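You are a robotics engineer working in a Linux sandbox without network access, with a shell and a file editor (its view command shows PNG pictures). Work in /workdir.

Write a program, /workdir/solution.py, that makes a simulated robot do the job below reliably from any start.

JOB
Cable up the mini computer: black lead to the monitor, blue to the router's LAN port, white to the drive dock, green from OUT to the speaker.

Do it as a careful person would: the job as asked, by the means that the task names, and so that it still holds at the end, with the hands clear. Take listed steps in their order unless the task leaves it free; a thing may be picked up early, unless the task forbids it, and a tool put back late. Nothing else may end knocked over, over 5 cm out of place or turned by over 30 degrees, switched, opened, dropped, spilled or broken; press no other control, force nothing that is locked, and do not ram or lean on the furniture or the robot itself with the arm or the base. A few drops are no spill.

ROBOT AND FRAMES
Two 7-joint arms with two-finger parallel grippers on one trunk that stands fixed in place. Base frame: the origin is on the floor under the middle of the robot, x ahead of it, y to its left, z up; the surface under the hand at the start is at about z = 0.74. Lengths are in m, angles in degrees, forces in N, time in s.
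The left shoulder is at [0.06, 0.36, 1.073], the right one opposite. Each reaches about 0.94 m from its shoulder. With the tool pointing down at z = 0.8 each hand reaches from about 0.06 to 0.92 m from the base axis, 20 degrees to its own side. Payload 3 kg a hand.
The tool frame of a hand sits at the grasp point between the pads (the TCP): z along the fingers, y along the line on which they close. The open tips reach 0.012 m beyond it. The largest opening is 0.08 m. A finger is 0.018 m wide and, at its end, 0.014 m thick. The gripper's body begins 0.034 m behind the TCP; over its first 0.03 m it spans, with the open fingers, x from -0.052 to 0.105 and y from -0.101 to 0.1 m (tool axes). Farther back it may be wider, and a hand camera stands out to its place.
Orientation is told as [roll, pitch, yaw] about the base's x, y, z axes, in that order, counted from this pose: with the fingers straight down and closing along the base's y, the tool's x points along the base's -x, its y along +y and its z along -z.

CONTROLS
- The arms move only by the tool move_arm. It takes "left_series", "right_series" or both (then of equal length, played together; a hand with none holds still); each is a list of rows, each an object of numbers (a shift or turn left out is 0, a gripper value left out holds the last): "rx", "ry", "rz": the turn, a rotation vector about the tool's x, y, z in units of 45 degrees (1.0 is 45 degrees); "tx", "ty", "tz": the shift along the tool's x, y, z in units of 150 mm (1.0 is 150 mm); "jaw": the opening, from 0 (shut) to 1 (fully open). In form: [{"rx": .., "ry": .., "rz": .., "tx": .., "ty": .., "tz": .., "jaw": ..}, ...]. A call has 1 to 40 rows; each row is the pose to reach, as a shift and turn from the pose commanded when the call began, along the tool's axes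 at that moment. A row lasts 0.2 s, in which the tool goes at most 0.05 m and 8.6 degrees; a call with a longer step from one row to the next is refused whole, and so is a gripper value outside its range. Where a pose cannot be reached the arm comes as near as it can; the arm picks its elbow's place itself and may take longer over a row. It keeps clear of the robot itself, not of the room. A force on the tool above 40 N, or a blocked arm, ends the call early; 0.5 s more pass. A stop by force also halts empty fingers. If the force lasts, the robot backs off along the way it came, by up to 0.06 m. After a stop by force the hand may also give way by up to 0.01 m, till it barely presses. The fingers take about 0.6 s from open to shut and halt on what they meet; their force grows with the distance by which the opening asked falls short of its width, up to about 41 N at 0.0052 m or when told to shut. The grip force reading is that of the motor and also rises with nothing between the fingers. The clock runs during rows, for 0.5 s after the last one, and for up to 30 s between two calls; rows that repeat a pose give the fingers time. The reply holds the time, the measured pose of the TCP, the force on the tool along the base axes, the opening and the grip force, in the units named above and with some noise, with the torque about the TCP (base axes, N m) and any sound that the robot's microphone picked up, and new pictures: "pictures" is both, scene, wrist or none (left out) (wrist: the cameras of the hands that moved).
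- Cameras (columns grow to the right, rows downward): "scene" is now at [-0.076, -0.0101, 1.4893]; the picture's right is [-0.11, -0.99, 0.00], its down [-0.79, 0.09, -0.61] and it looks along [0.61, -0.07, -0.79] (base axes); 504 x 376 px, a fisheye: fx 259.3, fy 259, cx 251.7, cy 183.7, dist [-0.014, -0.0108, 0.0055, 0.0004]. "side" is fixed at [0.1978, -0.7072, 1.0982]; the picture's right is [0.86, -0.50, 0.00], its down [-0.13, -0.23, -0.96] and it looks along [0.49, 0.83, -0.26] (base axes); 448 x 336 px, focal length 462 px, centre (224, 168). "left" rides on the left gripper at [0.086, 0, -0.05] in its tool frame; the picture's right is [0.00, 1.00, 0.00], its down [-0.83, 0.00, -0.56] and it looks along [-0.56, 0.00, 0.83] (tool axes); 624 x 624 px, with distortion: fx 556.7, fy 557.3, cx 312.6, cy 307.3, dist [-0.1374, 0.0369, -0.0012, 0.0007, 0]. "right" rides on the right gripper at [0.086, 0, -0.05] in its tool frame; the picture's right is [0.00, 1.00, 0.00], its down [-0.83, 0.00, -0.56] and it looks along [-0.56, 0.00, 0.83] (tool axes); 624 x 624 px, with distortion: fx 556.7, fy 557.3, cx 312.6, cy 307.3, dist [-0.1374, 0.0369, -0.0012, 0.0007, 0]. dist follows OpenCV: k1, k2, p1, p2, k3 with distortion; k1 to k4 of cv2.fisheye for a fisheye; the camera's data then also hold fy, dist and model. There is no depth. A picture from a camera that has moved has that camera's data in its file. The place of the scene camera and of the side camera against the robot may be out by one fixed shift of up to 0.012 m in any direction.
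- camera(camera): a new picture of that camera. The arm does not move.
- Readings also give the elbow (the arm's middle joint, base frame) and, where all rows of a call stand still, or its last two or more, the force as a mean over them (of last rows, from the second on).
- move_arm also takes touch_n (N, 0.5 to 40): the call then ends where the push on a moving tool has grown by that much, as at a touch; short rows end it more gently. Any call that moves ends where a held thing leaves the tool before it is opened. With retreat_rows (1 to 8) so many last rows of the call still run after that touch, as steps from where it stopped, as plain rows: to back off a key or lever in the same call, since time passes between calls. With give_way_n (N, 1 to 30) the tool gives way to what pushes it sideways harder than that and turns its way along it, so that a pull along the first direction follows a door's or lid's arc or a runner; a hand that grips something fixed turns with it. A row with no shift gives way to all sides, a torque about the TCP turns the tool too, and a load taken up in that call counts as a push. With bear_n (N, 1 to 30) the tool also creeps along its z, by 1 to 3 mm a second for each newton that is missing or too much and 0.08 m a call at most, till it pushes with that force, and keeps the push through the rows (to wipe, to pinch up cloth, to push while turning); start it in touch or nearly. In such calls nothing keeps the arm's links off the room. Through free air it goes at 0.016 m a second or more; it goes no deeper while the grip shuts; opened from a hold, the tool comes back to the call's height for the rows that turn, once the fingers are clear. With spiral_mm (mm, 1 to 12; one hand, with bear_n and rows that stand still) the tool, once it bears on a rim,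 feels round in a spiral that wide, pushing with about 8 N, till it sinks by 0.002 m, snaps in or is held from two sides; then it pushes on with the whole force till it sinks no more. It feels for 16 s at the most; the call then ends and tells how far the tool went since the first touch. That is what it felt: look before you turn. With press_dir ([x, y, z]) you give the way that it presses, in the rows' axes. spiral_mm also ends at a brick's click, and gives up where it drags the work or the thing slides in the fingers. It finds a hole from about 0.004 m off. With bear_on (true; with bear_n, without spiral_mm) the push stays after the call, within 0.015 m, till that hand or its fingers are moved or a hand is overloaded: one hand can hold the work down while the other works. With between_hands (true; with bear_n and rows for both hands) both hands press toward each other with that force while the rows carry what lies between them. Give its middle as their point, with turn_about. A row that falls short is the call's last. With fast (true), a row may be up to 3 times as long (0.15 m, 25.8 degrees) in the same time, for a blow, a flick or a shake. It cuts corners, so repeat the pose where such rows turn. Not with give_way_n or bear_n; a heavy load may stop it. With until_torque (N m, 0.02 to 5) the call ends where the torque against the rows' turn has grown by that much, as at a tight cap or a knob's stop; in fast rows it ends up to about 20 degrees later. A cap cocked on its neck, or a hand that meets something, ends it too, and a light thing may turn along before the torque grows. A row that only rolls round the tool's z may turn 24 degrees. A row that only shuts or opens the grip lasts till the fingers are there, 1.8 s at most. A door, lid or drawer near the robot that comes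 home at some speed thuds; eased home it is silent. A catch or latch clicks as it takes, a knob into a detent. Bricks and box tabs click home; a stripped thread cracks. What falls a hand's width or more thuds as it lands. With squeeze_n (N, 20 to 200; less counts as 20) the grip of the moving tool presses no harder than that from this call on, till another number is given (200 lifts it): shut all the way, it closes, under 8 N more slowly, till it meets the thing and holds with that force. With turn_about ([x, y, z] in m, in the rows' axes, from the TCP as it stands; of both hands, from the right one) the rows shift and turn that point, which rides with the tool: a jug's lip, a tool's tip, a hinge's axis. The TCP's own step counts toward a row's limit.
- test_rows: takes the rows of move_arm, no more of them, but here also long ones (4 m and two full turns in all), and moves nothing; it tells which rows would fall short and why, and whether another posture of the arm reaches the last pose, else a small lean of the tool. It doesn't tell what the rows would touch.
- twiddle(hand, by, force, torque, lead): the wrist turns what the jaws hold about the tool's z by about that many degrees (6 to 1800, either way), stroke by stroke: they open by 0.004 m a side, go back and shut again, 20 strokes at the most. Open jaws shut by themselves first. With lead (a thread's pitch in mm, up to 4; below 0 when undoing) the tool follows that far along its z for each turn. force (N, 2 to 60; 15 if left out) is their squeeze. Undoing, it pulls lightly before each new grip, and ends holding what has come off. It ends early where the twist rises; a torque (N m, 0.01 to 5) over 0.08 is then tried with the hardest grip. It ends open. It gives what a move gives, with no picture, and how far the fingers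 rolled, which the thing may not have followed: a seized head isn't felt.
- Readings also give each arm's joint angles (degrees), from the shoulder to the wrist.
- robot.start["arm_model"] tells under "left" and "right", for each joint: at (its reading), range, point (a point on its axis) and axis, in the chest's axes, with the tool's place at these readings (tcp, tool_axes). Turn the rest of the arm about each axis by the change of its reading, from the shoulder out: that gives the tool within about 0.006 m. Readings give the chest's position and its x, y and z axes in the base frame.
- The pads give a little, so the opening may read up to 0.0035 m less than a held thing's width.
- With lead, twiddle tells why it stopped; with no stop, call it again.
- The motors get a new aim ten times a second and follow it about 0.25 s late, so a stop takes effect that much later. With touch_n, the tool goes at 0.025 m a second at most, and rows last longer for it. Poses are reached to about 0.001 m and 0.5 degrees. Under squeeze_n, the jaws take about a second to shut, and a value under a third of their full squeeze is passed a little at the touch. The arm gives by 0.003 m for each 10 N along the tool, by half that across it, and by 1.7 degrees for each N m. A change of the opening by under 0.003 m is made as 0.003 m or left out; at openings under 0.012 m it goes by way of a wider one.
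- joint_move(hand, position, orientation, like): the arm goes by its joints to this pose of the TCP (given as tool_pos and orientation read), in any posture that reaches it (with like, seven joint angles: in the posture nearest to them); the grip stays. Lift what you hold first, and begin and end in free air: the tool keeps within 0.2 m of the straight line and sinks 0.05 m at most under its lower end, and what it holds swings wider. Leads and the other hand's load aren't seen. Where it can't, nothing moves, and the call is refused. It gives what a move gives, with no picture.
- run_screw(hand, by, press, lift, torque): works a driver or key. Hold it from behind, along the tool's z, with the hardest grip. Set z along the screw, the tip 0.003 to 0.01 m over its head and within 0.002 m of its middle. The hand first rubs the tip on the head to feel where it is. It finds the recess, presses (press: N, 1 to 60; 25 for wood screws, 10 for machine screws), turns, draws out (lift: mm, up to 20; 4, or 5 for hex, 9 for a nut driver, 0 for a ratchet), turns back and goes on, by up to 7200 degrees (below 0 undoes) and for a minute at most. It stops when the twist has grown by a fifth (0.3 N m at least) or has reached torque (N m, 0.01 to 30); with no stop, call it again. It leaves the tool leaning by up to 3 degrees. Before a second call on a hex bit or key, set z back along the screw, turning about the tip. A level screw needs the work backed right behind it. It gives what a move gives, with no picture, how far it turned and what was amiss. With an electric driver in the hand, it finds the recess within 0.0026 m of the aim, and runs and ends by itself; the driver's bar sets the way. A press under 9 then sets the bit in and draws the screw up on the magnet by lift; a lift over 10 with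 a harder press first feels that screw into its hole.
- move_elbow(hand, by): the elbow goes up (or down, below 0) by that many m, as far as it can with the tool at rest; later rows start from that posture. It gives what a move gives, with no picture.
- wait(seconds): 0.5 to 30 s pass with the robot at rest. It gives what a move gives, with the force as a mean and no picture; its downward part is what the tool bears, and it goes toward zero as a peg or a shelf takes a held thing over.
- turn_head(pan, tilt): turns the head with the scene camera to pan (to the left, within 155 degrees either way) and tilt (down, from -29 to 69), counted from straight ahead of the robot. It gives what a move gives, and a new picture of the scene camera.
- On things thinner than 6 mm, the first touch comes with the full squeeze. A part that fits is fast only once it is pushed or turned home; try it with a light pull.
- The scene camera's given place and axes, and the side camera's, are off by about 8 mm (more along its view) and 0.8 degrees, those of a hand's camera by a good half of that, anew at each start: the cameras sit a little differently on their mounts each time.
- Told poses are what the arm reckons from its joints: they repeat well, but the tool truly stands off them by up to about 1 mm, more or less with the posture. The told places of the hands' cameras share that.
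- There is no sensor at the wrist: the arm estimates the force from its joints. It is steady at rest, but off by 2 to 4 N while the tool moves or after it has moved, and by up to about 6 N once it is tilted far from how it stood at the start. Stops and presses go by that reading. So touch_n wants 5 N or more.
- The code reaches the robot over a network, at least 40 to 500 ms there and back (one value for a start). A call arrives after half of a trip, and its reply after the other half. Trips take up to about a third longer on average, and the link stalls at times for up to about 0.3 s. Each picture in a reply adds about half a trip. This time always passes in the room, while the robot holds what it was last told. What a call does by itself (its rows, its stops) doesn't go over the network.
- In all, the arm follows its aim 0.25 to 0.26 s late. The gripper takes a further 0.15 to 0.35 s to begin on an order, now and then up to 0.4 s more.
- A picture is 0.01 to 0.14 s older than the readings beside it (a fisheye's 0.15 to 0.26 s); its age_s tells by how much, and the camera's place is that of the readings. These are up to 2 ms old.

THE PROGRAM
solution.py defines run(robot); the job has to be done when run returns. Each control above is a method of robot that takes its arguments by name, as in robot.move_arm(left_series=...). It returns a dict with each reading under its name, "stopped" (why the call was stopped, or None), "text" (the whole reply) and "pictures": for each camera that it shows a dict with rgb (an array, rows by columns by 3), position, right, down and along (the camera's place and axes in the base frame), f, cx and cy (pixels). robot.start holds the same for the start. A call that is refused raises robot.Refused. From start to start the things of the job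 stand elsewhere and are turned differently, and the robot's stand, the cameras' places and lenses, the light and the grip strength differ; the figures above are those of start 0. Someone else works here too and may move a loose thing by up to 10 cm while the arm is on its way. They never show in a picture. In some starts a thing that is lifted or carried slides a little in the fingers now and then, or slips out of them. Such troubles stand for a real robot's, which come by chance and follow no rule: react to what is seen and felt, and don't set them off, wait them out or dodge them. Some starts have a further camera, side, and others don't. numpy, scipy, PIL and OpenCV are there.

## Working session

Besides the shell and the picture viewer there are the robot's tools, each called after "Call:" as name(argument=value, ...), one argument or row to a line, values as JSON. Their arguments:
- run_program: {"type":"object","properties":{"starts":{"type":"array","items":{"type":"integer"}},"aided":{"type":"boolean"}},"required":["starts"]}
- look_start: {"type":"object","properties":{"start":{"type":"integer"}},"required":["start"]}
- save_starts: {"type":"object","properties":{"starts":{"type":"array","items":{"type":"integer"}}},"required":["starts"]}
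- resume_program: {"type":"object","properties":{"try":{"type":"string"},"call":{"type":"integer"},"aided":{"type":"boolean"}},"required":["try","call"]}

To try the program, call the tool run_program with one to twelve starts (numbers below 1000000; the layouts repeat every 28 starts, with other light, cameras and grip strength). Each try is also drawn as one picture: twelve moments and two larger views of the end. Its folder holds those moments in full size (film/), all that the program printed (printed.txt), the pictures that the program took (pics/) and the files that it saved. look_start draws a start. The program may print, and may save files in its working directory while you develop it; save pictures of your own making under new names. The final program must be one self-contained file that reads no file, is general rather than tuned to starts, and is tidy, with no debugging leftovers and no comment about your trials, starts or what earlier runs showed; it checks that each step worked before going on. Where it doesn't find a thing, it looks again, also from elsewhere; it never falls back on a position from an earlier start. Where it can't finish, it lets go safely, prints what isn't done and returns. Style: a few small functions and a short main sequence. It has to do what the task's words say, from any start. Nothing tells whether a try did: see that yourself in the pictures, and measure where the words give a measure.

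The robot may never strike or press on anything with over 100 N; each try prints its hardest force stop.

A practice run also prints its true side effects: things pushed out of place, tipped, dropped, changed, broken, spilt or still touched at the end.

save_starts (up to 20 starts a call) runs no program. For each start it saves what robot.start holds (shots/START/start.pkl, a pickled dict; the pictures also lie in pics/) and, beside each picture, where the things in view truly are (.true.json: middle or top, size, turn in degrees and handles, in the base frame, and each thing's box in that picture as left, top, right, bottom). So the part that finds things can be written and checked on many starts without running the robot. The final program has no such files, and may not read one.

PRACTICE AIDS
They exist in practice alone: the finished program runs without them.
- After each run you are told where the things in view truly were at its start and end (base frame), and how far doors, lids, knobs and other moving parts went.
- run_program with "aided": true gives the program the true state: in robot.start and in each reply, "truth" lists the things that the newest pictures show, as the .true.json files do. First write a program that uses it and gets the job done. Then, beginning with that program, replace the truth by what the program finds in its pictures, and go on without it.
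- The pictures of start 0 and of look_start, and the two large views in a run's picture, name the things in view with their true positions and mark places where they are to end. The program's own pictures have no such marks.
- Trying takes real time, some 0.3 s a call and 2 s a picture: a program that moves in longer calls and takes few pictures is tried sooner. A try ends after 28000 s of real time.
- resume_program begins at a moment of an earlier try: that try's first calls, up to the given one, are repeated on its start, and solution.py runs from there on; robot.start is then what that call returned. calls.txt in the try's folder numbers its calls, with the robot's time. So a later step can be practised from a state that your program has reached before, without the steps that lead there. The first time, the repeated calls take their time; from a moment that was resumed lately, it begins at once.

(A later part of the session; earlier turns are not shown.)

View /workdir/runs/041_start8402/film.png

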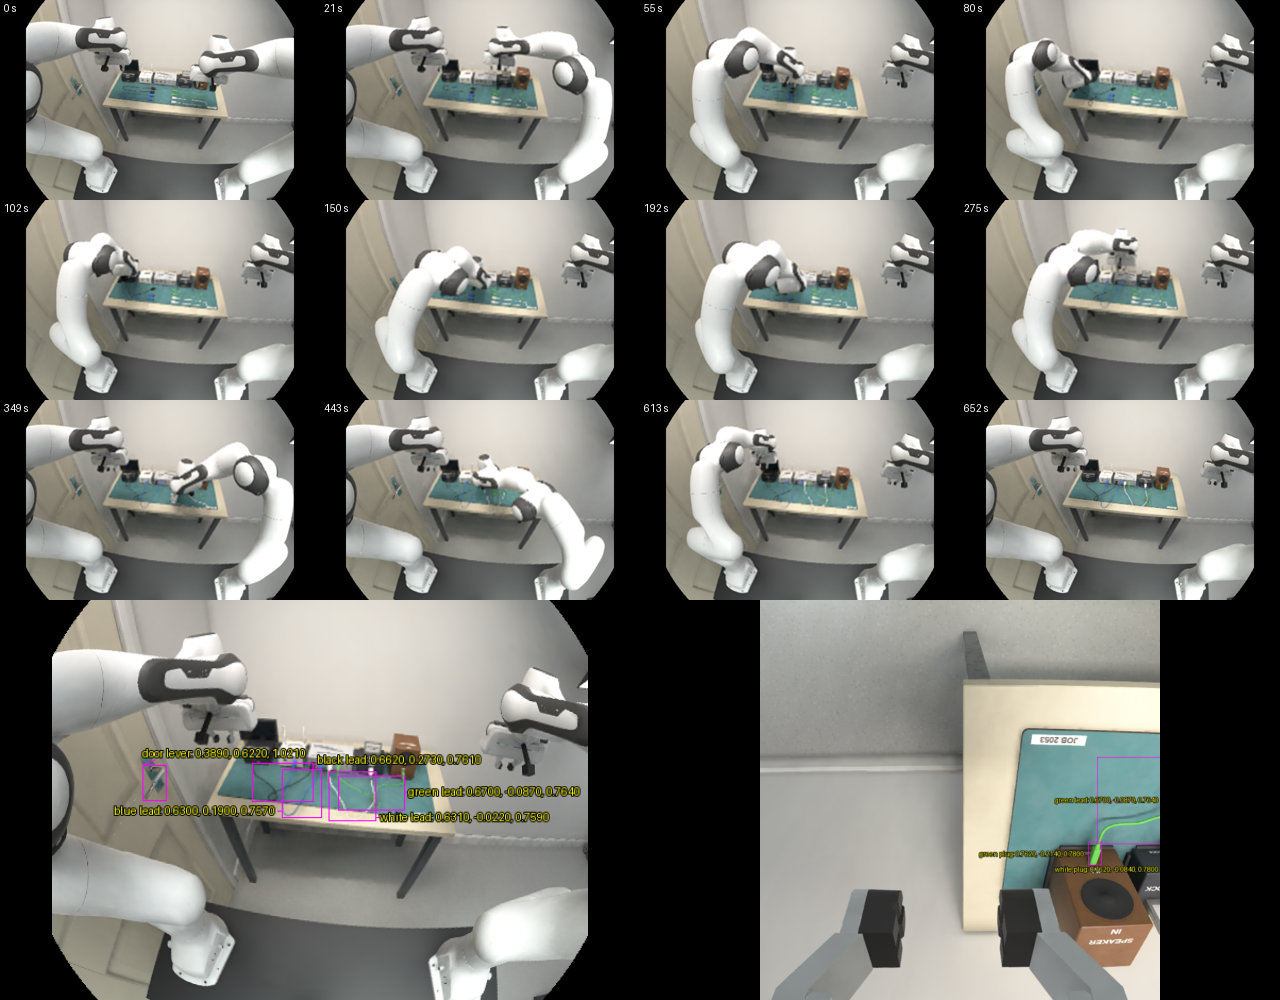

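```bash
cd /workdir && sed -n 322,765p solution.py
```

```text
    for reach in reaches:
        lines = [outline(view, pose(x), parts, covers) for view in views]
        if not all(12 < len(line[0]) < 2000 for line in lines):
            return guess, 0
        out, strength = np.hstack([find_edges(view, at, *line[1:], reach)
                                   for view, at, line in zip(views, pixels(x), lines)])
        weight, start, unit = np.clip(strength / 0.1, 0, 1), across(x), np.eye(len(x))
        slope = np.array([across(x + 0.001 * e) - start for e in unit]).T / 0.001
        change = np.zeros(len(x))
        for spread in np.geomspace(reach, reach / 4, 5):
            w = weight / (1 + ((slope @ change - out) / spread) ** 2) / spread
            change = np.linalg.solve(slope.T * w @ slope + unit, slope.T * w @ out - x)
        x = x + change
    return pose(x), np.mean(weight * (abs(across(x) - start - out) < 1.5))


def best_fits(views, parts, guesses, *options):
    return sorted((fit_plug(views, parts, guess, *options) for guess in guesses), key=lambda fit: -fit[1])


def colour_masks(view):
    """The pixels that may belong to each lead, going by their colour as against the mat's."""
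    floor = np.nan_to_num(view.sample(MAT_GRID))
    mat = np.median(floor[tealness(floor) >= min(tealness(floor).max(), 0.9)], axis=0)
    r, g, b = cv2.split(cv2.GaussianBlur(view.colour - mat, (0, 0), 1))
    bare = ((abs(r - g) < 0.14) & (abs(b - g) < 0.14)).astype(np.float32)
    light = g - cv2.GaussianBlur(g * bare, (0, 0), 20) / (cv2.GaussianBlur(bare, (0, 0), 20) + 0.001)
    blue, green = b - g > 0.2, (b - g < -0.25) & (r - g < 0.15)
    grey = (r - g > 0.14) & ~blue & ~green
    black, white = grey & (light < 0.15), grey & (light > 0) & (b - g > -0.085)
    return {"black": black, "blue": blue, "white": white, "green": green, "any": black | blue | white | green}


class Survey:
    """What board-frame views show on the mat: the loose plugs as (lead, pose), and where anything lies."""

    def __init__(self, views, leads, around=(0, 0, 0), radius=1):
        self.views, self.masks = views, [colour_masks(view) for view in views]
        near = norm((MAT_GRID - around)[..., :2], axis=-1) < radius
        found = [(score, lead, pose) for lead in leads
                 for pose, score in find_plugs(views, lead, near & self.shows(MAT_GRID, lead.name, 0))]
        self.plugs, self.faint = [], []       # faint: where a plug fits so poorly that it may be a bend in a cord
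        for score, lead, pose in sorted(found, key=lambda f: -f[0]):
            if all(norm(middle(pose) - middle(other)) > 0.009 for _, other in self.plugs):
                self.plugs.append((lead, pose))
                if score < 0.67:
                    self.faint.append(middle(pose))

    def shows(self, points, name, unseen):
        """Whether each point lies on the mask of this name in every view."""
        pixels = [np.moveaxis(view.project(points)[..., ::-1], -1, 0) for view in self.views]
        return np.all([map_coordinates(masks[name], at, order=0, cval=unseen)
                       for at, masks in zip(pixels, self.masks)], axis=0)

    def clutter(self, points):
        """The share of these points at which something may lie."""
        return self.shows(points, "any", 1).mean()


def find_plugs(views, lead, mask):
    """The plugs, as (pose, score), at the thick places of a lead's colour on the mat grid."""
    thick = cv2.GaussianBlur(cv2.distanceTransform(mask.astype(np.uint8), cv2.DIST_L2, 5), (0, 0), 2)
    thick[(thick < 2.8) | (MAT_GRID[..., 0] > -0.012)] = 0
    _, blobs, sizes, _ = cv2.connectedComponentsWithStats((thick > 0).astype(np.uint8))
    thick[sizes[blobs, cv2.CC_STAT_AREA] > 2500] = 0           # far too large: the floor or a device
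    thick[np.isin(blobs, np.r_[blobs[0], blobs[:, 0], blobs[:, -1]])] = 0
    thick[~on_mat(MAT_GRID)] /= 4                              # tried last
    plugs = []
    for _ in range(10):
        if not thick.any():
            break
        seed = MAT_GRID[np.unravel_index(thick.argmax(), thick.shape)]
        pose, score = find_lie(views, lead, seed)
        thick[norm(MAT_GRID - seed, axis=-1) < 0.012] = 0
        if score > 0.55 and 0.001 < middle(pose)[2] < 0.025:
            plugs.append((pose, score))
            local = place(inv(frame(middle(pose), heading(pose))), MAT_GRID)
            thick[(abs(local[..., 0]) < 0.03) & (abs(local[..., 1]) < lead.width / 2 + 0.003)] = 0
    return plugs


def find_lie(views, lead, seed):
    """How a plug lies near this place: flat, unless on its side or askew fits clearly better."""
    length, width, height = lead.nose
    on_side = lead._replace(width=lead.height, height=lead.width, nose=(length, height, width))
    shapes = {0: lead} if on_side == lead else {0: lead, 90: on_side}
    fits = []
    for roll, shape in shapes.items():
        guesses = [frame((*seed[:2], shape.height / 2), yaw) @ frame((BODY / 2, 0, 0)) for yaw in range(0, 360, 30)]
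        guesses = [pose for pose, _ in best_fits(views[-1:], plug_parts(shape), guesses, LEVEL, (18, 10, 5))[:3]]
        pose, score = best_fits(views, plug_parts(shape), guesses, LEVEL, (10, 6, 4, 2.5))[0]
        fits.append((pose @ frame(roll=roll), score - roll / 1500))
    for roll, shape in [*shapes.items()] * 2 * (len(views) - 1):
        pose, score = max(fits, key=lambda fit: fit[1])
        if score < 0.9:
            guesses = [pose @ frame(roll=turn - angles(pose)[0]) for turn in (0, 25, -25)]
            guesses.append(guesses[0] @ frame((-BODY, 0, 0), 180))
            pose, score = best_fits(views, plug_parts(shape), guesses, ASKEW)[0]
            fits.append((pose @ frame(roll=roll), score - 0.08 - roll / 3000))
    pose, score = max(fits, key=lambda fit: fit[1])
    period = 90 * len(shapes)
    pose = pose @ frame(roll=-period * round(angles(pose)[0] / period))
    lowest = place(pose, plug_parts(lead)[0][0])[:, 2].min()
    return frame((0, 0, np.clip(-lowest, 0, 0.003))) @ pose, score


# ---------------------------------------------------------------- room for the hand
ACROSS = np.linspace(-1, 1, 5)
HAND = np.concatenate([part.reshape(-1, 3) for part in (
    lattice(0.021 * ACROSS, np.linspace(-0.088, 0.088, 23), [-0.034]),             # the gripper's body
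    lattice(0.021 * ACROSS, [-0.101, 0.101], [-0.045, -0.07]),
    lattice([-0.052, -0.04, -0.029], 0.018 * ACROSS, [-0.045, -0.082]),            # the box on its far side
    lattice([0.095], 0.021 * ACROSS, [-0.049]),                                    # the camera
    lattice([0.11], 0.021 * ACROSS, [-0.069]))])


def finger_points(opening, heights=(0.012, 0.003, -0.006, -0.012, -0.018, -0.026)):
    """Points in both fingers, which grow thicker toward the gripper's body."""
    points = lattice(0.009 * ACROSS, (ACROSS + 1) / 2, heights).reshape(-1, 3)
    points[:, 1] = opening / 2 + points[:, 1] * np.interp(points[:, 2], (-0.026, -0.008), (0.026, 0.014))
    return np.r_[points, points * (1, -1, 1)]


def box(low, high, pose=np.eye(4)):
    return inv(pose), np.array(low), np.array(high)


def plug_box(lead, pose, below=0):
    w, h = lead.width / 2, lead.height / 2
    return box((-BODY - RELIEF / 2, -w, -h - below), (lead.nose[0], w, h), pose)


EQUIPMENT = [box((0, low, -1), (0.1, high, top)) for low, high, top in DEVICES] + [
    box((-0.007, -0.35, -1), (0, 0.37, 0.008)),                                    # the cradles' lips
    box((0.06, -0.35, -1), (0.1, 0.37, 0.2))]                                      # screen, aerials, drive


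def distances(points, boxes):
    """How far each point stays outside all the boxes; below 0 inside one."""
    into, low, high = (np.array(part) for part in zip(*boxes))
    local = points @ into[:, :3, :3].transpose(0, 2, 1) + into[:, None, :3, 3]
    return np.maximum(low[:, None] - local, local - high[:, None]).max(2).min(0)


def clearance(points, boxes):
    return distances(points, boxes).min()


# ---------------------------------------------------------------- the arms
class Trouble(Exception):
    """A step did not work out."""


class Notes:
    """What both arms have found out so far."""

    def __init__(self):
        self.used = {}                        # the sockets that a plug was pushed into, and by which arm
        self.home = {}                        # those in which it was heard to snap home, and how deep it first looked
        self.pushes = Counter()               # how often the plug in each socket was pushed again
        self.doubted = []                     # places where a plug seemed to lie but could not be taken
        self.tried = []                       # places where the fingers were sent to take a plug
        self.left_at = None                   # where a loose plug last left the fingers

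    def is_home(self, name, depth):
        """Whether the plug now seen at this depth has snapped home and not come out since."""
        if name in self.home and self.home[name] is None:
            self.home[name] = depth
        return name in self.home and depth > max(self.home[name] - 0.0013, -0.004)


def count_near(places, point, within):
    return sum(norm(point - other) < within for other in places)


class Arm:
    """One arm with its camera. Its poses are given in the board frame."""

    def __init__(self, robot, side, board, notes):
        self.robot, self.side, self.board, self.notes, self.reading = robot, side, board, notes, robot.start
        self.sign = 1 if side == "left" else -1
        self.shoulder = np.add(robot.start["chest position"], (0.06, 0.36 * self.sign, 0))
        self.mount = inv(self.base_pose()) @ camera_pose(robot.start["pictures"][side])
        self.other, self.parked, self.snapped = None, False, False
        self.lead = self.held = None          # the lead in the fingers, and its plug's pose in the tool frame

    def read(self, name):
        return np.array(self.reading[f"{self.side}_{name}"])

    def base_pose(self):
        roll, pitch, yaw = self.read("orientation")
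        return hand_frame(self.read("tool_pos"), yaw, -pitch, roll)

    def pose(self):
        return inv(self.board) @ self.base_pose()

    def shifted(self, x=0, y=0, z=0):
        return frame((x, y, z)) @ self.pose()

    def send(self, rows, **options):
        try:
            self.reading = self.robot.move_arm(**{self.side + "_series": rows}, **options)
        except self.robot.Refused as refusal:
            raise Trouble(f"a move was refused: {refusal}")
        self.snapped |= bool(re.search(r"heard:.*(snap|click)", self.reading["text"]))
        return self.reading

    def grip(self, opening):
        self.send([{"jaw": opening / 0.08}] * 3)

    def move(self, *poses, step=0.035, jaw=None, **options):
        """Go through the poses. Unless a touch is expected, being stopped or falling short raises Trouble."""
        path = steps([self.pose(), *poses], step)
        for first in range(1, len(path), 39):
            rows = [untwist(inv(self.pose()) @ pose) / np.repeat([0.15, np.pi / 4], 3) for pose in path[first:first + 39]]
            rows = [dict(zip(("tx", "ty", "tz", "rx", "ry", "rz"), row.tolist())) for row in rows + rows[-1:]]
            reply = self.send([row if jaw is None else {**row, "jaw": jaw / 0.08} for row in rows], **options)
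            miss = untwist(inv(self.pose()) @ path[first:first + 39][-1])
            if reply["stopped"] or norm(miss[:3]) > 0.008 or norm(miss[3:]) > 0.06:
                if "touch_n" in options:
                    return
                raise Trouble(f"the {self.side} arm did not get there ({reply['stopped'] or 'out of reach'})")

    def travel(self, pose, **options):
        """Go there over the top of everything on the mat, with the other arm out of the way."""
        self.other.park()
        self.parked = False
        self.move(*self.route(pose), **options)

    def route(self, pose):
        """The poses to pass on the way: high enough for the hand to turn, and never the way round that winds the wrist."""
        for height in (0.1, 0.13, 0.16, 0.2):
            ends = [self.pose(), pose.copy()]
            for end in ends:
                end[0, 3], end[2, 3] = min(end[0, 3], -0.11), max(end[2, 3], height)
            yaws = [hand_yaw(end) for end in ends]
            if np.ptp(yaws) > 150:
                ends.insert(1, hand_frame(sum(ends)[:3, 3] / 2, np.mean(yaws)))
            if min(clearance(place(passed, HAND), EQUIPMENT) for passed in steps(ends)) > 0.012:
                break
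        return [*ends, pose]

    def swing(self, position, orientation, like):
        with suppress(self.robot.Refused):
            self.reading = self.robot.joint_move(hand=self.side, position=np.array(position).tolist(),
                                                 orientation=np.array(orientation).tolist(), like=np.array(like).tolist())

    def park(self):
        """Wait at the side. Going there by its joints unwinds the arm and keeps its elbow from swinging out."""
        if self.parked:
            return
        for x, z in ((-0.15, 0.2), (-0.28, 0.15)):
            with suppress(Trouble):
                self.move(*self.route(self.shifted(min(x - self.pose()[0, 3], 0), 0, max(z - self.pose()[2, 3], 0))))
                break
        position = (0.48, 0.34 if self.sign > 0 else -0.42, 1.1)
        if self.pose()[0, 3] < -0.12 and self.pose()[2, 3] > 0.12:
            self.swing(position, (0, 0, 0), self.robot.start[f"{self.side}_joint angles"])
        if norm(self.read("tool_pos") - position) > 0.02:
            self.move(*self.route(inv(self.board) @ hand_frame(position)))
        self.parked = True

    def raise_elbow(self):
        """The elbow wanders to one side over many moves: bring it back above the arm."""
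        j = self.read("joint angles")
        if abs(j[2]) > 25:
            self.swing(self.read("tool_pos"), self.read("orientation"), (j[0] + j[2], j[1], 0, j[3], 0, j[5], j[6]))

    def snap(self):
        return self.robot.camera(camera=self.side)["pictures"][self.side]

    def look(self):
        return View(self.snap(), self.pose() @ self.mount)

    def out_of_sight(self, point):
        """How far a point in the tool frame lies below the lower margin of the picture, as a slope."""
        lens = self.robot.start["pictures"][self.side]
        _, down, along = place(inv(self.mount), point)
        return max(down / along - (len(lens["rgb"]) - 8 - lens["cy"]) / lens["fy"], 0)

    def aimed(self, target, distance, yaw=0, tilt=0, roll=0):
        """The tool pose from which the camera looks at the target."""
        turned = hand_frame((0, 0, 0), yaw, tilt, roll)
        for far in np.arange(distance, 0.6, 0.02):
            pose = self.in_reach(frame(target - place(turned @ self.mount, (0, 0, far))) @ turned)
            if clearance(place(pose, np.r_[HAND, finger_points(0.03)]), EQUIPMENT) > 0.015:
                break
        return pose

    def in_reach(self, pose):
        """The pose, drawn level toward the shoulder as far as the arm needs."""
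        way = (place(inv(self.board), self.shoulder) - pose[:3, 3]) * (1, 1, 0)
        return min((frame(way * share) @ pose for share in np.arange(0, 0.3, 0.01)),
                   key=lambda near: max(self.strain(near), 0.975))

    def strain(self, pose):
        """How hard a pose is to reach; above 1 it is beyond the arm's length or the turn of its wrist."""
        pose = self.board @ pose
        wrist = place(pose, (0, 0, -0.207)) - self.shoulder
        along = wrist @ pose[:3, 2]
        turn = (hand_yaw(pose) - np.degrees(np.arctan2(wrist[1], wrist[0]))) * self.sign
        return max(np.hypot(along, np.sqrt(wrist @ wrist - along ** 2) - 0.088) / 0.7, turn / 108, turn / -150)


def locate_board(robot):
    """The board's rough pose from the first pictures, or else from a look round with the head."""
    pictures = robot.start["pictures"]
    for pan in (0, 25, -25, None):
        board, score = find_board([View(p, camera_pose(p)) for name, p in pictures.items() if name != "side"])
        if score > 0.4:
            return board
        if pan is not None:
            pictures = robot.turn_head(pan=pan, tilt=40)["pictures"]
    raise Trouble("the mat with the devices was not found")


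def calibrate(arm):
    """Find the board from above, then fit the camera's mount to the sockets as seen from several sides."""
    for attempt in range(3):
        with suppress(Trouble):
            arm.travel(arm.aimed((-0.1, (0.24 - 0.06 * attempt) * arm.sign, 0), 0.5, tilt=-10), jaw=0.08)
        board, score = find_board([View(arm.snap(), arm.base_pose() @ arm.mount)])
        if score > 0.3:
            arm.board = board
        shots = []
        for y, distance, yaw, tilt, roll in ((0.07, 0.28, 0, 33, 0), (0.02, 0.17, 0, 28, 0), (0.07, 0.25, 35, 20, 0),
                                             (0.07, 0.27, 0, 15, -20), (0.07, 0.25, -35, 20, 0), (0.09, 0.3, 0, 0, 0)):
            with suppress(Trouble):
                arm.move(arm.aimed((0, y * arm.sign, SOCKET_Z + 0.008), distance, yaw, tilt, roll * arm.sign))
            shots.append((arm.snap(), arm.base_pose()))
        mount, board, agreeing = adjust_camera(shots, arm.mount, arm.board)
        if agreeing >= 20:
            arm.mount, arm.board = mount, board
            return
    raise Trouble(f"the {arm.side} camera did not find the sockets")


# ---------------------------------------------------------------- choosing a grip
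Grasp = namedtuple("Grasp", "cost arm pose opening firm")      # firm: good for plugging in, not just for shifting


def seat(name):
    return frame((0, SOCKETS[name].y, SOCKET_Z))


def firm_style(name):
    """The hand's tilts and how far back it may hold the plug, best first. The tall speaker needs it leant far back."""
    return ((30,), (0.023,)) if name == "speaker" else ((15, 21, 27), (0.018, 0.021, 0.015))


def firm_pose(plug, name, roll=0):
    tilts, backs = firm_style(name)
    return grip_pose(plug @ frame((-backs[0], 0, 0)), tilts[0], roll)


def grip_pose(hold, tilt, roll=0, opening=0.02, tip_gap=0.0015):
    """The tool pose for a frame on a plug's axis, with the fingertips just past that axis or just above the mat."""
    pose = hold @ frame(roll=roll) @ hand_frame((0, 0, 0), 0, tilt)
    lowest = place(pose, finger_points(opening, [0.012]))[:, 2].min()
    return pose @ frame((0, 0, min((tip_gap - lowest) / pose[2, 2], -0.008)))


def section(lead, pose):
    """The width of a plug's body at this pose in the tool frame, and how far the pads reach past its upper edges."""
    corners = place(pose, lattice([-BODY / 2], np.array([-1, 1]) * (lead.width / 2 - 0.002),
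                                  np.array([-1, 1]) * (lead.height / 2 - 0.002)).reshape(-1, 3))
    upper = corners[corners[:, 2].argsort()[:2]]
    return np.ptp(corners[:, 1]) + 0.004, 0.012 - upper[:, 2].max() if abs(np.diff(upper[:, 1])) > 0.005 else 0


def grip_options(plug, lead, name, cramped):
    """Ways to hold a plug as (cost, pose, opening, firm). Near the devices the hand must roll away from them.

    In a cramped place it may also lean, and stand at an angle to the plug, which the jaws then turn into line."""
    tilts, backs = firm_style(name)
    ways = []
    for tilt, back, roll, gap in product(tilts, backs, range(-6, 7), (0.0015, 0.0035) if lead.height > 0.013 else [0.0015]):
        cost = 0.3 * (tilt - tilts[0]) + 300 * abs(back - backs[0]) + 500 * (gap - 0.0015) + 0.15 * abs(roll)
        ways.append((cost, plug @ frame((-back, 0, 0)), tilt, roll, gap, True))
    stances = product((0, 25, -25, 50, -50), (0, 30)) if cramped else [(0, 0)]
    for (skew, tilt), back, flip, roll, gap in product(stances, (0.015, 0.022, 0.009), (0, 180), range(-20, 21, 4),
                                                       (0.001, 0.0045, 0.015)):
        cost = 15 + 300 * abs(back - 0.015) + 500 * gap + flip / 45 + (abs(skew) + tilt) / 10
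        ways.append((cost, frame(place(plug, (-back, 0, 0)), heading(plug) + flip + skew), tilt, roll, gap, False))
    for (cost, hold, tilt, roll, gap, firm), play in product(ways, (0.003, 0.005, 0.008)):
        opening = section(lead, inv(grip_pose(hold, tilt, roll)) @ plug)[0] + play + 0.04 * abs(hold[:3, 1] @ plug[:3, 0])
        pose = grip_pose(hold, tilt, roll, opening, gap)
        if firm or section(lead, inv(pose) @ plug)[1] > 0.001:
            yield cost + 0.25 * abs(roll) - 250 * min(play, 0.006), pose, opening, firm


def choose_grasp(arms, survey, lead, plug, name, cramped=False):
    """The best way for one of the arms to take this plug; None if there is no room for any."""
    notes, grasps = arms[0].notes, []
    others = [plug_box(*thing) for thing in survey.plugs if thing[1] is not plug]
    seated = [(other, seat(used)) for other in LEADS for used in other.sockets if used in notes.used and used != name]
    others += [plug_box(*thing, below=SOCKET_Z) for thing in seated]
    cords = [box((-0.075, -0.007, -1), (0, 0.007, 0.003), pose) for _, pose in seated]
    for cost, pose, opening, firm in grip_options(plug, lead, name, cramped):
        hand, fingers = place(pose, HAND), place(pose, finger_points(opening))
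        hand_room, finger_room = clearance(hand, EQUIPMENT + others), clearance(fingers, EQUIPMENT + others)
        if hand_room < 0.002 or finger_room < -0.001 or hand[:, 2].min() < 0.009:
            continue
        if cords:
            cost += 4000 * max(0.003 - clearance(np.r_[hand, fingers], cords), 0)
        tips = place(pose, finger_points(opening + 0.002, [0.012]))
        if len(survey.views) > 1:
            cost += 100 * survey.clutter(tips) * (1 if tips[:, 2].min() < 0.003 else 0.3)
        cost += 10 * count_near(notes.tried, pose[:3, 3], 0.003) - 1000 * (min(hand_room, 0.004) + min(finger_room, 0.003))
        for arm in arms:
            strain = max(arm.strain(pose), arm.strain(seat(name) @ inv(plug) @ pose) if firm else 0)
            unseen = firm * arm.out_of_sight(place(inv(pose) @ plug, (0, 0, lead.height / 2)))
            if strain < 1:
                grasps.append(Grasp(cost + 10 * max(strain, 0.85) + min(400 * unseen, 8), arm, pose, opening, firm))
    if not grasps and not cramped:
        return choose_grasp(arms, survey, lead, plug, name, cramped=True)
    return min(grasps, key=lambda grasp: grasp.cost, default=None)


def release_pose(spot, held):
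    """The tool pose that sets a held plug down at the spot, or tips it toward that as far as the hand can roll."""
    fingers = inv(held)[:3, 2]
    roll = np.degrees(np.arctan2(fingers[1], -fingers[2]))
    pose = spot @ frame(roll=np.clip(roll, -38, 38) - roll) @ inv(held)
    lowest = place(pose, np.r_[HAND, finger_points(0.026)])[:, 2].min()
    return frame((0, 0, max(0.002 - lowest, 0.001))) @ pose, abs(roll)


def choose_release(arm, survey, plug, name):
    """Where to put down a held plug, close to where it lay, so that a hand can then take it firmly."""
    ground = lattice(np.arange(-0.054, 0.012, 0.003), np.arange(-0.027, 0.028, 0.003), [0]).reshape(-1, 3)
    own = [box((-0.06, -0.018, -1), (0.03, 0.018, 1), frame(middle(plug), heading(plug)))]
    choices = []
    for x, y, turn, flip in product(np.arange(-0.15, -0.06, 0.01), np.arange(-0.12, 0.121, 0.015),
                                    range(-60, 61, 15), (0, 180)):
        spot = frame((x, np.clip(middle(plug)[1] + y, -0.35, 0.35), arm.lead.height / 2), heading(plug) + turn)
        spot = spot @ frame((BODY / 2, 0, 0))
        pose, roll = release_pose(spot, arm.held @ frame(roll=flip))
        if roll > 110:
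            continue
        regrip = firm_pose(spot, name, -3 * np.sin(np.radians(heading(spot))))
        strain = min(max(a.strain(regrip), a.strain(seat(name) @ inv(spot) @ regrip)) for a in (arm, arm.other))
        room = min(clearance(place(p, HAND), EQUIPMENT) for p in (regrip, pose))
```

```bash
cd /workdir && cat > dep3.py <<'EOF'
import numpy as np
# order monitor, VIDEO, LAN, NET, dock, USB, speaker, OUT
D={
8401:[(0.805,0.362),(0.776,0.118),(0.786,0.191),(0.774,0.084),(0.748,-0.113),(0.768,0.05),(0.736,-0.241),(0.766,0.016)],
8402:[(0.775,0.392),(0.769,0.147),(0.772,0.221),(0.768,0.113),(0.762,-0.084),(0.767,0.079),(0.762,-0.214),(0.769,0.045)],
8405:[(0.774,0.37),(0.778,0.126),(0.778,0.199),(0.781,0.091),(0.781,-0.107),(0.778,0.056),(0.786,-0.236),(0.781,0.023)],
8407:[(0.779,0.392),(0.787,0.147),(0.786,0.221),(0.789,0.114),(0.792,-0.084),(0.788,0.078),(0.799,-0.214),(0.792,0.045)],
8410:[(0.73,0.336),(0.733,0.091),(0.733,0.165),(0.735,0.056),(0.734,-0.141),(0.733,0.022),(0.737,-0.27),(0.736,-0.012)],
8412:[(0.799,0.303),(0.773,0.059),(0.782,0.133),(0.771,0.026),(0.746,-0.171),(0.765,-0.009),(0.734,-0.3),(0.764,-0.043)],
8416:[(0.786,0.361),(0.783,0.116),(0.785,0.19),(0.784,0.082),(0.779,-0.116),(0.782,0.047),(0.78,-0.245),(0.784,0.014)],
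8417:[(0.781,0.357),(0.783,0.113),(0.784,0.186),(0.785,0.079),(0.784,-0.119),(0.783,0.043),(0.788,-0.249),(0.786,0.01)],
8420:[(0.762,0.296),(0.749,0.051),(0.754,0.124),(0.748,0.017),(0.735,-0.18),(0.744,-0.018),(0.73,-0.31),(0.745,-0.051)],
8423:[(0.769,0.355),(0.771,0.11),(0.772,0.183),(0.774,0.076),(0.773,-0.122),(0.771,0.041),(0.776,-0.251),(0.774,0.008)],
8425:[(0.754,0.377),(0.778,0.133),(0.772,0.206),(0.783,0.099),(0.799,-0.098),(0.784,0.064),(0.814,-0.227),(0.79,0.031)],
8427:[(0.76,0.392),(0.749,0.147),(0.752,0.22),(0.75,0.113),(0.738,-0.085),(0.745,0.078),(0.735,-0.214),(0.747,0.045)]}
home=np.array([8.5,8.5,12,12,8.5,8.5,13.5,13.5])/2; ys=np.array([312,66,140,32,-165,-2,-295,-36])
for k,p in D.items():
    p=np.array(p)*1000; a=np.arctan(np.polyfit(p[:,1],p[:,0]-home,1)[0])
    d=p@[np.cos(a),-np.sin(a)]-home; y=p@[np.sin(a),np.cos(a)]-ys
    print(k,'depth off',np.round(d-np.median(d),1),'worst y',round(abs(y-np.median(y)).max(),1))
EOF
python3 dep3.py; sed -n 195,360p runs/041_start8402/calls.txt | cut -c1-220
```

```text
8401 depth off [-0.   0.  -0.4  0.3 -0.5  0.1  0.2 -0.4] worst y 1.4
8402 depth off [-0.   0.3 -0.4 -1.6 -0.8  0.   0.1  0.4] worst y 0.9
8405 depth off [ 0.1  0.4 -0.2  1.1 -0.1 -0.6  0.4 -0.7] worst y 1.1
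8407 depth off [-0.5  0.7 -0.   0.  -0.8 -0.3  0.1  0.3] worst y 1.0
8410 depth off [-0.5  0.6 -0.6  0.6 -0.1  0.1 -0.6  0.4] worst y 1.0
8412 depth off [-0.7  0.7 -0.3  0.7 -0.5  0.3 -0.5  0.6] worst y 1.2
8416 depth off [-0.1  0.3 -0.5  0.1 -0.4  0.3 -0.1  0.3] worst y 1.0
8417 depth off [-0.1  0.2 -0.   0.2 -0.4 -0.3  0.2  0. ] worst y 1.0
8420 depth off [-0.1  0.9 -0.1  0.   0.  -0.2 -0.   0.2] worst y 0.7
8423 depth off [ 0.   0.2 -0.   1.2  0.4 -0.4 -0.1 -0.1] worst y 0.5
8425 depth off [-0.2  0.6 -0.2  0.6 -0.3  0.1 -0.1  0.4] worst y 0.8
8427 depth off [ 0.2  0.2 -1.8  1.  -0.4 -0.7 -0.2  0.2] worst y 0.8
195 345.7 s camera
196 349.5 s move_arm
197 349.7 s camera
198 353.1 s move_arm
199 354.2 s move_arm
200 357.2 s move_arm
201 359.0 s move_arm
202 360.6 s move_arm
203 364.6 s move_arm
204 366.3 s move_arm
205 367.9 s move_arm
206 368.2 s camera
207 369.9 s move_arm
208 370.2 s camera
209 371.9 s move_arm
210 373.9 s move_arm
211 374.2 s camera
212 376.9 s move_arm
213 378.1 s move_arm
214 379.3 s move_arm
215 382.4 s move_arm
216 383.7 s move_arm
217 384.9 s move_arm
218 386.7 s move_arm
219 388.1 s move_arm
220 389.5 s move_arm
221 392.0 s move_arm
222 392.3 s camera
223 395.0 s move_arm
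224 396.2 s move_arm
225 399.2 s move_arm
226 400.9 s move_arm
227 402.9 s move_arm
228 420.0 s move_arm
229 421.4 s move_arm
230 422.6 s move_arm
231 424.3 s move_arm
232 425.7 s move_arm
233 427.1 s move_arm
234 429.5 s move_arm
235 429.7 s camera
236 432.5 s move_arm
237 433.6 s move_arm
238 436.6 s move_arm
239 438.4 s move_arm
240 440.3 s move_arm
241 442.7 s move_arm
242 444.1 s move_arm
243 445.3 s move_arm
244 446.5 s move_arm
245 448.4 s move_arm
246 449.6 s move_arm
247 450.8 s move_arm
248 453.3 s move_arm
249 454.7 s move_arm
250 456.1 s move_arm
251 458.7 s move_arm
252 458.9 s camera
253 461.3 s move_arm
254 461.6 s camera
255 464.9 s move_arm
256 465.2 s camera
257 468.9 s move_arm
258 469.2 s camera
259 472.6 s move_arm
260 473.8 s move_arm
261 476.7 s move_arm
262 478.5 s move_arm
263 480.1 s move_arm
264 484.8 s move_arm
265 487.6 s move_arm
266 489.2 s move_arm
267 489.5 s camera
268 491.2 s move_arm
269 491.5 s camera
270 493.2 s move_arm
271 495.2 s move_arm
272 495.4 s camera
273 498.2 s move_arm
274 499.4 s move_arm
275 500.6 s move_arm
276 505.1 s move_arm
277 506.4 s move_arm
278 507.6 s move_arm
279 509.8 s move_arm
280 511.2 s move_arm
281 512.6 s move_arm
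282 515.6 s move_arm
283 515.8 s camera
284 519.0 s move_arm
285 519.3 s camera
286 523.4 s move_arm
287 523.7 s camera
288 527.8 s move_arm
289 528.1 s camera
290 532.0 s move_arm
291 533.2 s move_arm
292 536.2 s move_arm
293 537.9 s move_arm
294 542.0 s move_arm
295 543.9 s move_arm
296 545.7 s move_arm
297 547.1 s move_arm
298 548.5 s move_arm
299 551.7 s move_arm
300 551.9 s camera
301 554.4 s move_arm
302 556.8 s joint_move
303 561.0 s move_arm
304 561.3 s camera
305 565.0 s move_arm
306 565.3 s camera
307 568.4 s move_arm
308 569.6 s move_arm
309 572.6 s move_arm
310 574.4 s move_arm
311 576.2 s move_arm
312 579.8 s move_arm
313 581.3 s move_arm
314 582.9 s move_arm
315 583.2 s camera
316 584.9 s move_arm
317 585.2 s camera
318 586.9 s move_arm
319 588.9 s move_arm
320 589.1 s camera
321 591.9 s move_arm
322 593.0 s move_arm
323 594.2 s move_arm
324 598.4 s move_arm
325 599.8 s move_arm
326 601.0 s move_arm
327 602.9 s move_arm
328 604.3 s move_arm
329 605.7 s move_arm
330 608.3 s move_arm
331 608.5 s camera
332 612.5 s move_arm
333 612.8 s camera
334 616.4 s move_arm
335 616.8 s camera
336 619.3 s move_arm
337 619.6 s camera
338 622.3 s move_arm
339 622.6 s camera
340 624.8 s move_arm
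341 627.1 s joint_move
342 631.1 s move_arm
343 631.4 s camera
344 633.9 s move_arm
345 634.2 s camera
346 637.5 s move_arm
347 637.8 s camera
348 640.2 s move_arm
349 642.3 s joint_move
350 646.3 s move_arm
351 646.6 s camera
352 648.8 s move_arm
353 651.4 s joint_move
```

```bash
cd /workdir && ls runs/041_start8402/pics | grep png | tr '\n' ' '; echo; cat mk.sh; ls; ls src
```

```text
000_left.png 000_right.png 000_scene.png 000_side.png 005_right.png 007_right.png 010_right.png 012_right.png 015_right.png 017_right.png 020_right.png 025_left.png 028_left.png 030_left.png 032_left.png 035_left.png 037_left.png 040_left.png 044_left.png 047_left.png 049_left.png 061_left.png 064_left.png 068_left.png 082_left.png 085_left.png 087_left.png 090_left.png 101_left.png 103_left.png 107_left.png 120_left.png 122_left.png 124_left.png 127_left.png 137_left.png 140_left.png 143_left.png 155_left.png 159_left.png 161_left.png 164_left.png 174_left.png 176_left.png 179_left.png 192_left.png 194_left.png 199_right.png 201_right.png 211_right.png 213_right.png 216_right.png 228_right.png 230_right.png 232_right.png 235_right.png 245_right.png 247_right.png 250_right.png 262_right.png 276_right.png 294_right.png 296_right.png 298_right.png 301_right.png 310_right.png 312_right.png 316_right.png 327_right.png 329_right.png 332_right.png 334_right.png 346_right.png 350_left.png 352_left.png 362_left.png 364_left.png 367_left.png 378_left.png 381_left.png 383_left.png 385_left.png 387_left.png 391_right.png 393_right.png 395_right.png 400_left.png 
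#!/bin/sh
cd /workdir && cat src/a_geo.py src/b_plug.py src/c_arm.py src/d_job.py > main.py && cat main.py dev.py "$@" > solution.py && python3 -m py_compile solution.py
__pycache__
b2.sh
ba.pkl
brief.py
brief.sh
dep.py
dep2.py
dep3.py
dev.py
e1.py
e2.py
e3.py
e4.py
geo.py
hand.pkl
holes.pkl
lib0.py
lib1.py
main.py
mk.sh
mock.py
mont.py
old
pic.py
pics
postures.pkl
prof.py
prof2.py
runs
shots
solution.py
src
start0
t1.py
t2.py
t3.py
t4.py
t5.py
t6.py
t7.py
t8.py
t9.py
tab.py
u1.py
u10.py
u11.py
u12.py
u13.py
u14.py
u15.py
u16.py
u17.py
u18.py
u19.py
u2.py
u20.py
u21.py
u22.py
u23.py
u24.py
u25.py
u26.py
u27.py
u28.py
u3.py
u4.py
u5.py
u6.py
u7.py
u8.py
u9.py
v
w0.py
w1.py
w10.pkl
w10.py
w11.py
w12.py
w2.py
w3.py
w4.py
w5.py
w6.py
w7.py
w9.py
x1.py
x2.py
x3.py
x4.py
x5.py
x6.py
x7.py
x8.py
a_geo.py
b_plug.py
c_arm.py
d_job.py
```

```bash
cd /workdir && cat mont.py; cat dev.py; cat b2.sh
```

```text
import sys,cv2,numpy as np
def mont(files,out,cols,scale=1.0,labels=None):
    ims=[cv2.imread(f) if isinstance(f,str) else f for f in files]
    ims=[cv2.resize(i,None,fx=scale,fy=scale,interpolation=cv2.INTER_AREA if scale<1 else cv2.INTER_CUBIC) for i in ims]
    h=max(i.shape[0] for i in ims);w=max(i.shape[1] for i in ims)
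    rows=(len(ims)+cols-1)//cols
    M=np.zeros((rows*h,cols*w,3),np.uint8)
    for k,i in enumerate(ims):
        r,c=divmod(k,cols); M[r*h:r*h+i.shape[0],c*w:c*w+i.shape[1]]=i
        if labels: cv2.putText(M,str(labels[k]),(c*w+4,r*h+16),0,0.5,(0,255,255),1,cv2.LINE_AA)
    cv2.imwrite(out,M)
if __name__=='__main__':
    mont(sys.argv[4:],sys.argv[1],int(sys.argv[2]),float(sys.argv[3]))


# ================================================================ development wrapper
import pickle, time, traceback
np.set_printoptions(precision=1,suppress=True,linewidth=200)
LOG=open('log.txt','a')
def log(*a): print(*a,file=LOG,flush=True)
def pz(P): 
    r=Rotation.from_matrix(P[:3,:3]).as_euler('xyz',degrees=True)
    return '(%.1f %.1f %.1f | %.1f %.1f %.1f)'%(*(P[:3,3]*1000),*r)
def tz(P): return pz(P@np.diag([-1.,1,-1,1]))
STATE={'n':0,'calls':0,'truth':None}
class Spy:
    def __init__(s,r): s._r=r; s.start=r.start; s.Refused=r.Refused
    def __getattr__(s,k):
        f=getattr(s._r,k)
        def g(**kw):
            STATE['calls']+=1
            L=f(**kw)
            if L.get('truth'): STATE['truth']=L['truth']
            return L
        return g
_send=Arm.send
def send(self,rows,**o):
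    L=_send(self,rows,**o)
    extra=[l for l in L['text'].split('\n') if not l.startswith(('t:','left','right','chest','head','stop'))]
    F=self.board[:3,:3].T@self.read('contact_force')
    st=L['stopped'] or ''
    log(f"   #{STATE['calls']} t={L['t']:.0f}",self.side[0],len(rows),tz(self.pose()),'F',F,'gap %.1f'%(self.read('finger_gap')*1000),o.get('touch_n',''),'TOUCH' if 'changed by as much' in st else st[:200],extra or '','j',self.read('joint angles').round().astype(int)[[0,2,3,6]])
    return L
Arm.send=send
def draw(view,parts,pose,covers=(),S=2,half=110,name='fit'):
    c=view.project(place(pose,[-0.015,0,0])).astype(int)
    pts,n,h=outline(view,pose,parts,list(covers))
    M=np.array([[S,0,-S*(c[0]-half)],[0,S,-S*(c[1]-half)]],float)
    im=cv2.warpAffine(np.ascontiguousarray(view.picture['rgb'][...,::-1]),M,(2*half*S,2*half*S),flags=cv2.INTER_CUBIC)
    for p in view.project(place(pose,pts)): cv2.circle(im,tuple(np.round((p-c+half)*S).astype(int)),1,(0,0,255),-1)
    cv2.imwrite(f"{name}_{view.picture['n']:03d}.jpg",im)
_look=Arm.snap
def snap(self):
    p=_look(self); n=STATE['calls']; p['n']=n
    pickle.dump(({a:b for a,b in p.items() if a!='rgb'},self.pose()@self.mount,self.mount,self.held,self.board,self.pose()),open(f"survey_{n:03d}.pkl",'wb'))
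    return p
Arm.snap=snap
_fit=fit_plug
FITS=[]
def fit_plug(views,parts,guess,slack,reaches=(14,10,6,4,2.5),covers=()):
    r=_fit(views,parts,guess,slack,reaches,covers)
    if slack is IN_HAND or slack is IN_SOCKET: FITS.append((views[0],parts,guess,covers,r,'hand' if slack is IN_HAND else 'seat'))
    return r
def flush():
    for n in sorted({f[0].picture['n'] for f in FITS}):
        F=[f for f in FITS if f[0].picture['n']==n]; v,parts,guess,covers,r,kind=max(F,key=lambda f:f[4][1])
        log('  fit',kind,f"#{n}",'change',pz(inv(F[0][2])@r[0]),'score %.2f (first %.2f of %d)'%(r[1],F[0][4][1],len(F)))
        draw(v,parts,r[0],covers,name=kind)
    FITS.clear()
_sv=Survey.__init__
def sv(self,views,*a):
    _sv(self,views,*a)
    log(f"  survey #{STATE['calls']}",*['%s(%.1f %.1f %.1f|%.0f %.0f %.0f)'%(l.name,*middle(p)*1000,*angles(p)) for l,p in self.plugs])
Survey.__init__=sv
_re=Arm.raise_elbow
def re_(self):
    a=self.read('joint angles'); n=STATE['calls']; _re(self)
    if STATE['calls']>n: log('  elbow',a.round(),'->',self.read('joint angles').round(),self.reading['stopped'])
Arm.raise_elbow=re_
def wrap(name,show=None):
    if name not in globals(): return
    f=globals()[name]
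    def g(*a,**k):
        if not show: log('>',name,*[x.name if isinstance(x,Lead) else x.side if isinstance(x,Arm) else x for x in a if isinstance(x,(str,Lead,Arm))])
        try: r=f(*a,**k); flush()
        except Trouble as e:
            flush()
            if not getattr(e,'told',0): log('!!',name,f"#{STATE['calls']}",e)
            e.told=1; raise
        if show: log('  =',name,show(r,*a))
        return r
    globals()[name]=g
wrap('find_board',lambda r,*a:(pz(r[0]),round(float(r[1]),2)))
wrap('adjust_camera',lambda r,sh,m,b:(pz(inv(m)@r[0]),pz(inv(b)@r[1]),pz(r[1]),r[2]))
wrap('see_socket',lambda r,*a:(a[1],pz(inv(seat(a[1]))@r)))
wrap('choose_grasp',lambda r,*a:r and f'{r.arm.side} {"firm" if r.firm else "loose"} cost {r.cost:.1f} {tz(r.pose)} open {r.opening*1000:.1f} strain {r.arm.strain(r.pose):.2f}')
wrap('choose_release',lambda r,arm,*a:'hand '+tz(r)+' plug '+pz(r@arm.held@frame((-BODY/2,0,0))))
wrap('see_in_hand',lambda r,arm:pz(np.diag([-1.,1,-1,1])@arm.held))
wrap('push_home',lambda r,arm,n,s,*a:(r,'SNAP' if arm.snapped else 'NO-SNAP',pz(inv(s)@arm.pose()@arm.held)))
def true_gap(arm,lead,name):
    arms=[arm]
    T=STATE['truth']
    if not T: return ''
    B=inv(arms[0].board); at=seat(name)[:3,3]
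    P=[(place(B,t['centre']),t) for t in T if t['name']==lead.name+' plug']
    D=[(place(B,t['centre']),t) for t in T if t.get('size',[0])[0]>0.09 and 0.77<t['centre'][2]<0.85]
    if not P or not D: return ''
    p,t=min(P,key=lambda q:norm(q[0]-at)); d,u=min(D,key=lambda q:abs(q[0][1]-at[1]))
    return 'TRUE tip %.1f of %.1f (%s face %.1f)'%((p[0]+t['size'][2]/2-(d[0]-u['size'][1]/2))*1000,lead.nose[0]*1000,u['name'],(d[0]-u['size'][1]/2)*1000)
wrap('see_seated',lambda r,*a:(r is not None and pz(inv(seat(a[2]))@r),true_gap(*a)))
for n in ('calibrate','take','insert','shift','connect','recover','push_again'): wrap(n)
_run=run
def run(robot):
    t=time.time()
    try: _run(Spy(robot))
    finally: log('END real %.0f s'%(time.time()-t))
for r in "$@"; do echo "== $r"; grep -E '^> (insert|push_again|recover|shift)|INJECT|push_home|went since|fit hand|^!!|END|passed its limit|heard: (pop|thud)' $r/log.txt | sed -E 's/.*went since the first touch: (\[[^]]*\]).*/ spiral\1/; s/np\.(True|False)_/\1/; s/.*fit hand #[0-9]+ change \([^|]*\|([^)]*)\) score ([0-9.]+).*/ fit(\1 s\2)/; s/ *= push_home \((True|False), .([A-Z-]+)., .\(([-0-9.]+) .*/ =>\2 \1 \3/' | cut -c1-130 | awk '/^> |^!!|END/{printf "\n%s",$0; next}{printf "%s",$0}'; echo; done
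```

View /workdir/runs/041_start8402/pics/262_right.png

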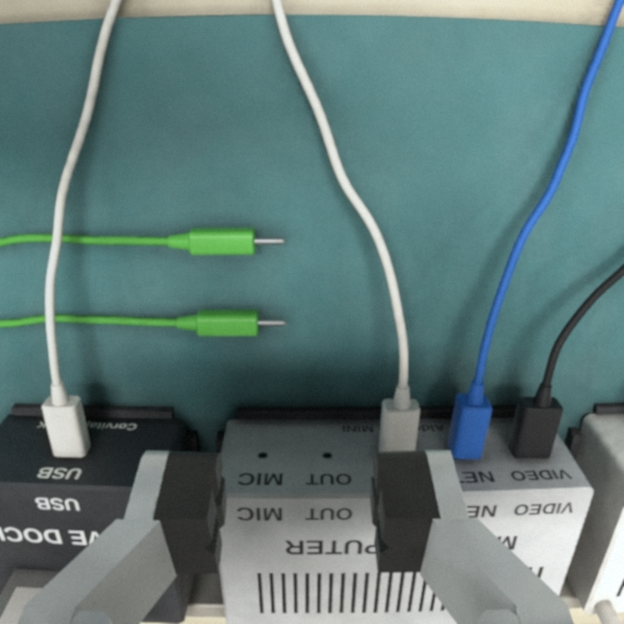

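View /workdir/runs/041_start8402/pics/393_right.png

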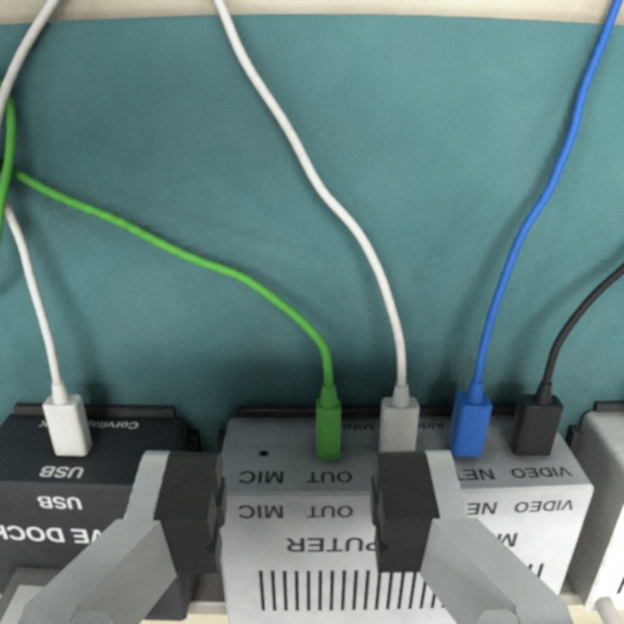

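```bash
cd /workdir && python3 dep2.py; cp main.py old/main_041.py; ./mk.sh && md5sum main.py
```

```text
7013 depth off [-0.5  0.   0.3 -0.1 -0.   0.4 -0.5  0.6] worst y 0.4
7014 depth off [-0.8  0.6  0.1  0.8 -0.6  0.4 -0.2 -0.1] worst y 0.9
7015 depth off [-0.2 -0.1  0.1  0.7 -0.7 -0.4  0.2  0.7] worst y 1.5
7018 depth off [-0.7  0.4 -0.   1.   0.1  0.  -0.6 -0.2] worst y 1.1
7019 depth off [-0.1  0.3 -0.5  0.1 -0.4  0.3 -0.1  0.3] worst y 0.5
7021 depth off [-0.5  0.5 -0.7  0.   0.1  0.1 -0.8 -0. ] worst y 0.9
7022 depth off [-0.2  0.7  0.   0.5 -0.8 -0.1  0.4 -0. ] worst y 1.1
7026 depth off [-0.2 -0.4  0.3  0.1  0.3  0.1 -0.2 -0.1] worst y 0.5
7980 depth off [-0.5 -0.4  0.4  1.  -0.7 -0.1  0.1  0.5] worst y 1.1
7981 depth off [-0.2  0.5  0.1  0.7 -0.5 -0.4  0.2 -0.1] worst y 1.0
7989 depth off [-1.  -0.2  0.2  0.4 -0.6  0.6 -0.6  0.4] worst y 1.0
7992 depth off [-0.5  0.6 -0.4  0.6 -0.9  0.1 -0.1  0.4] worst y 0.7
70161b6c34413a639db86692db14c26b  main.py
```

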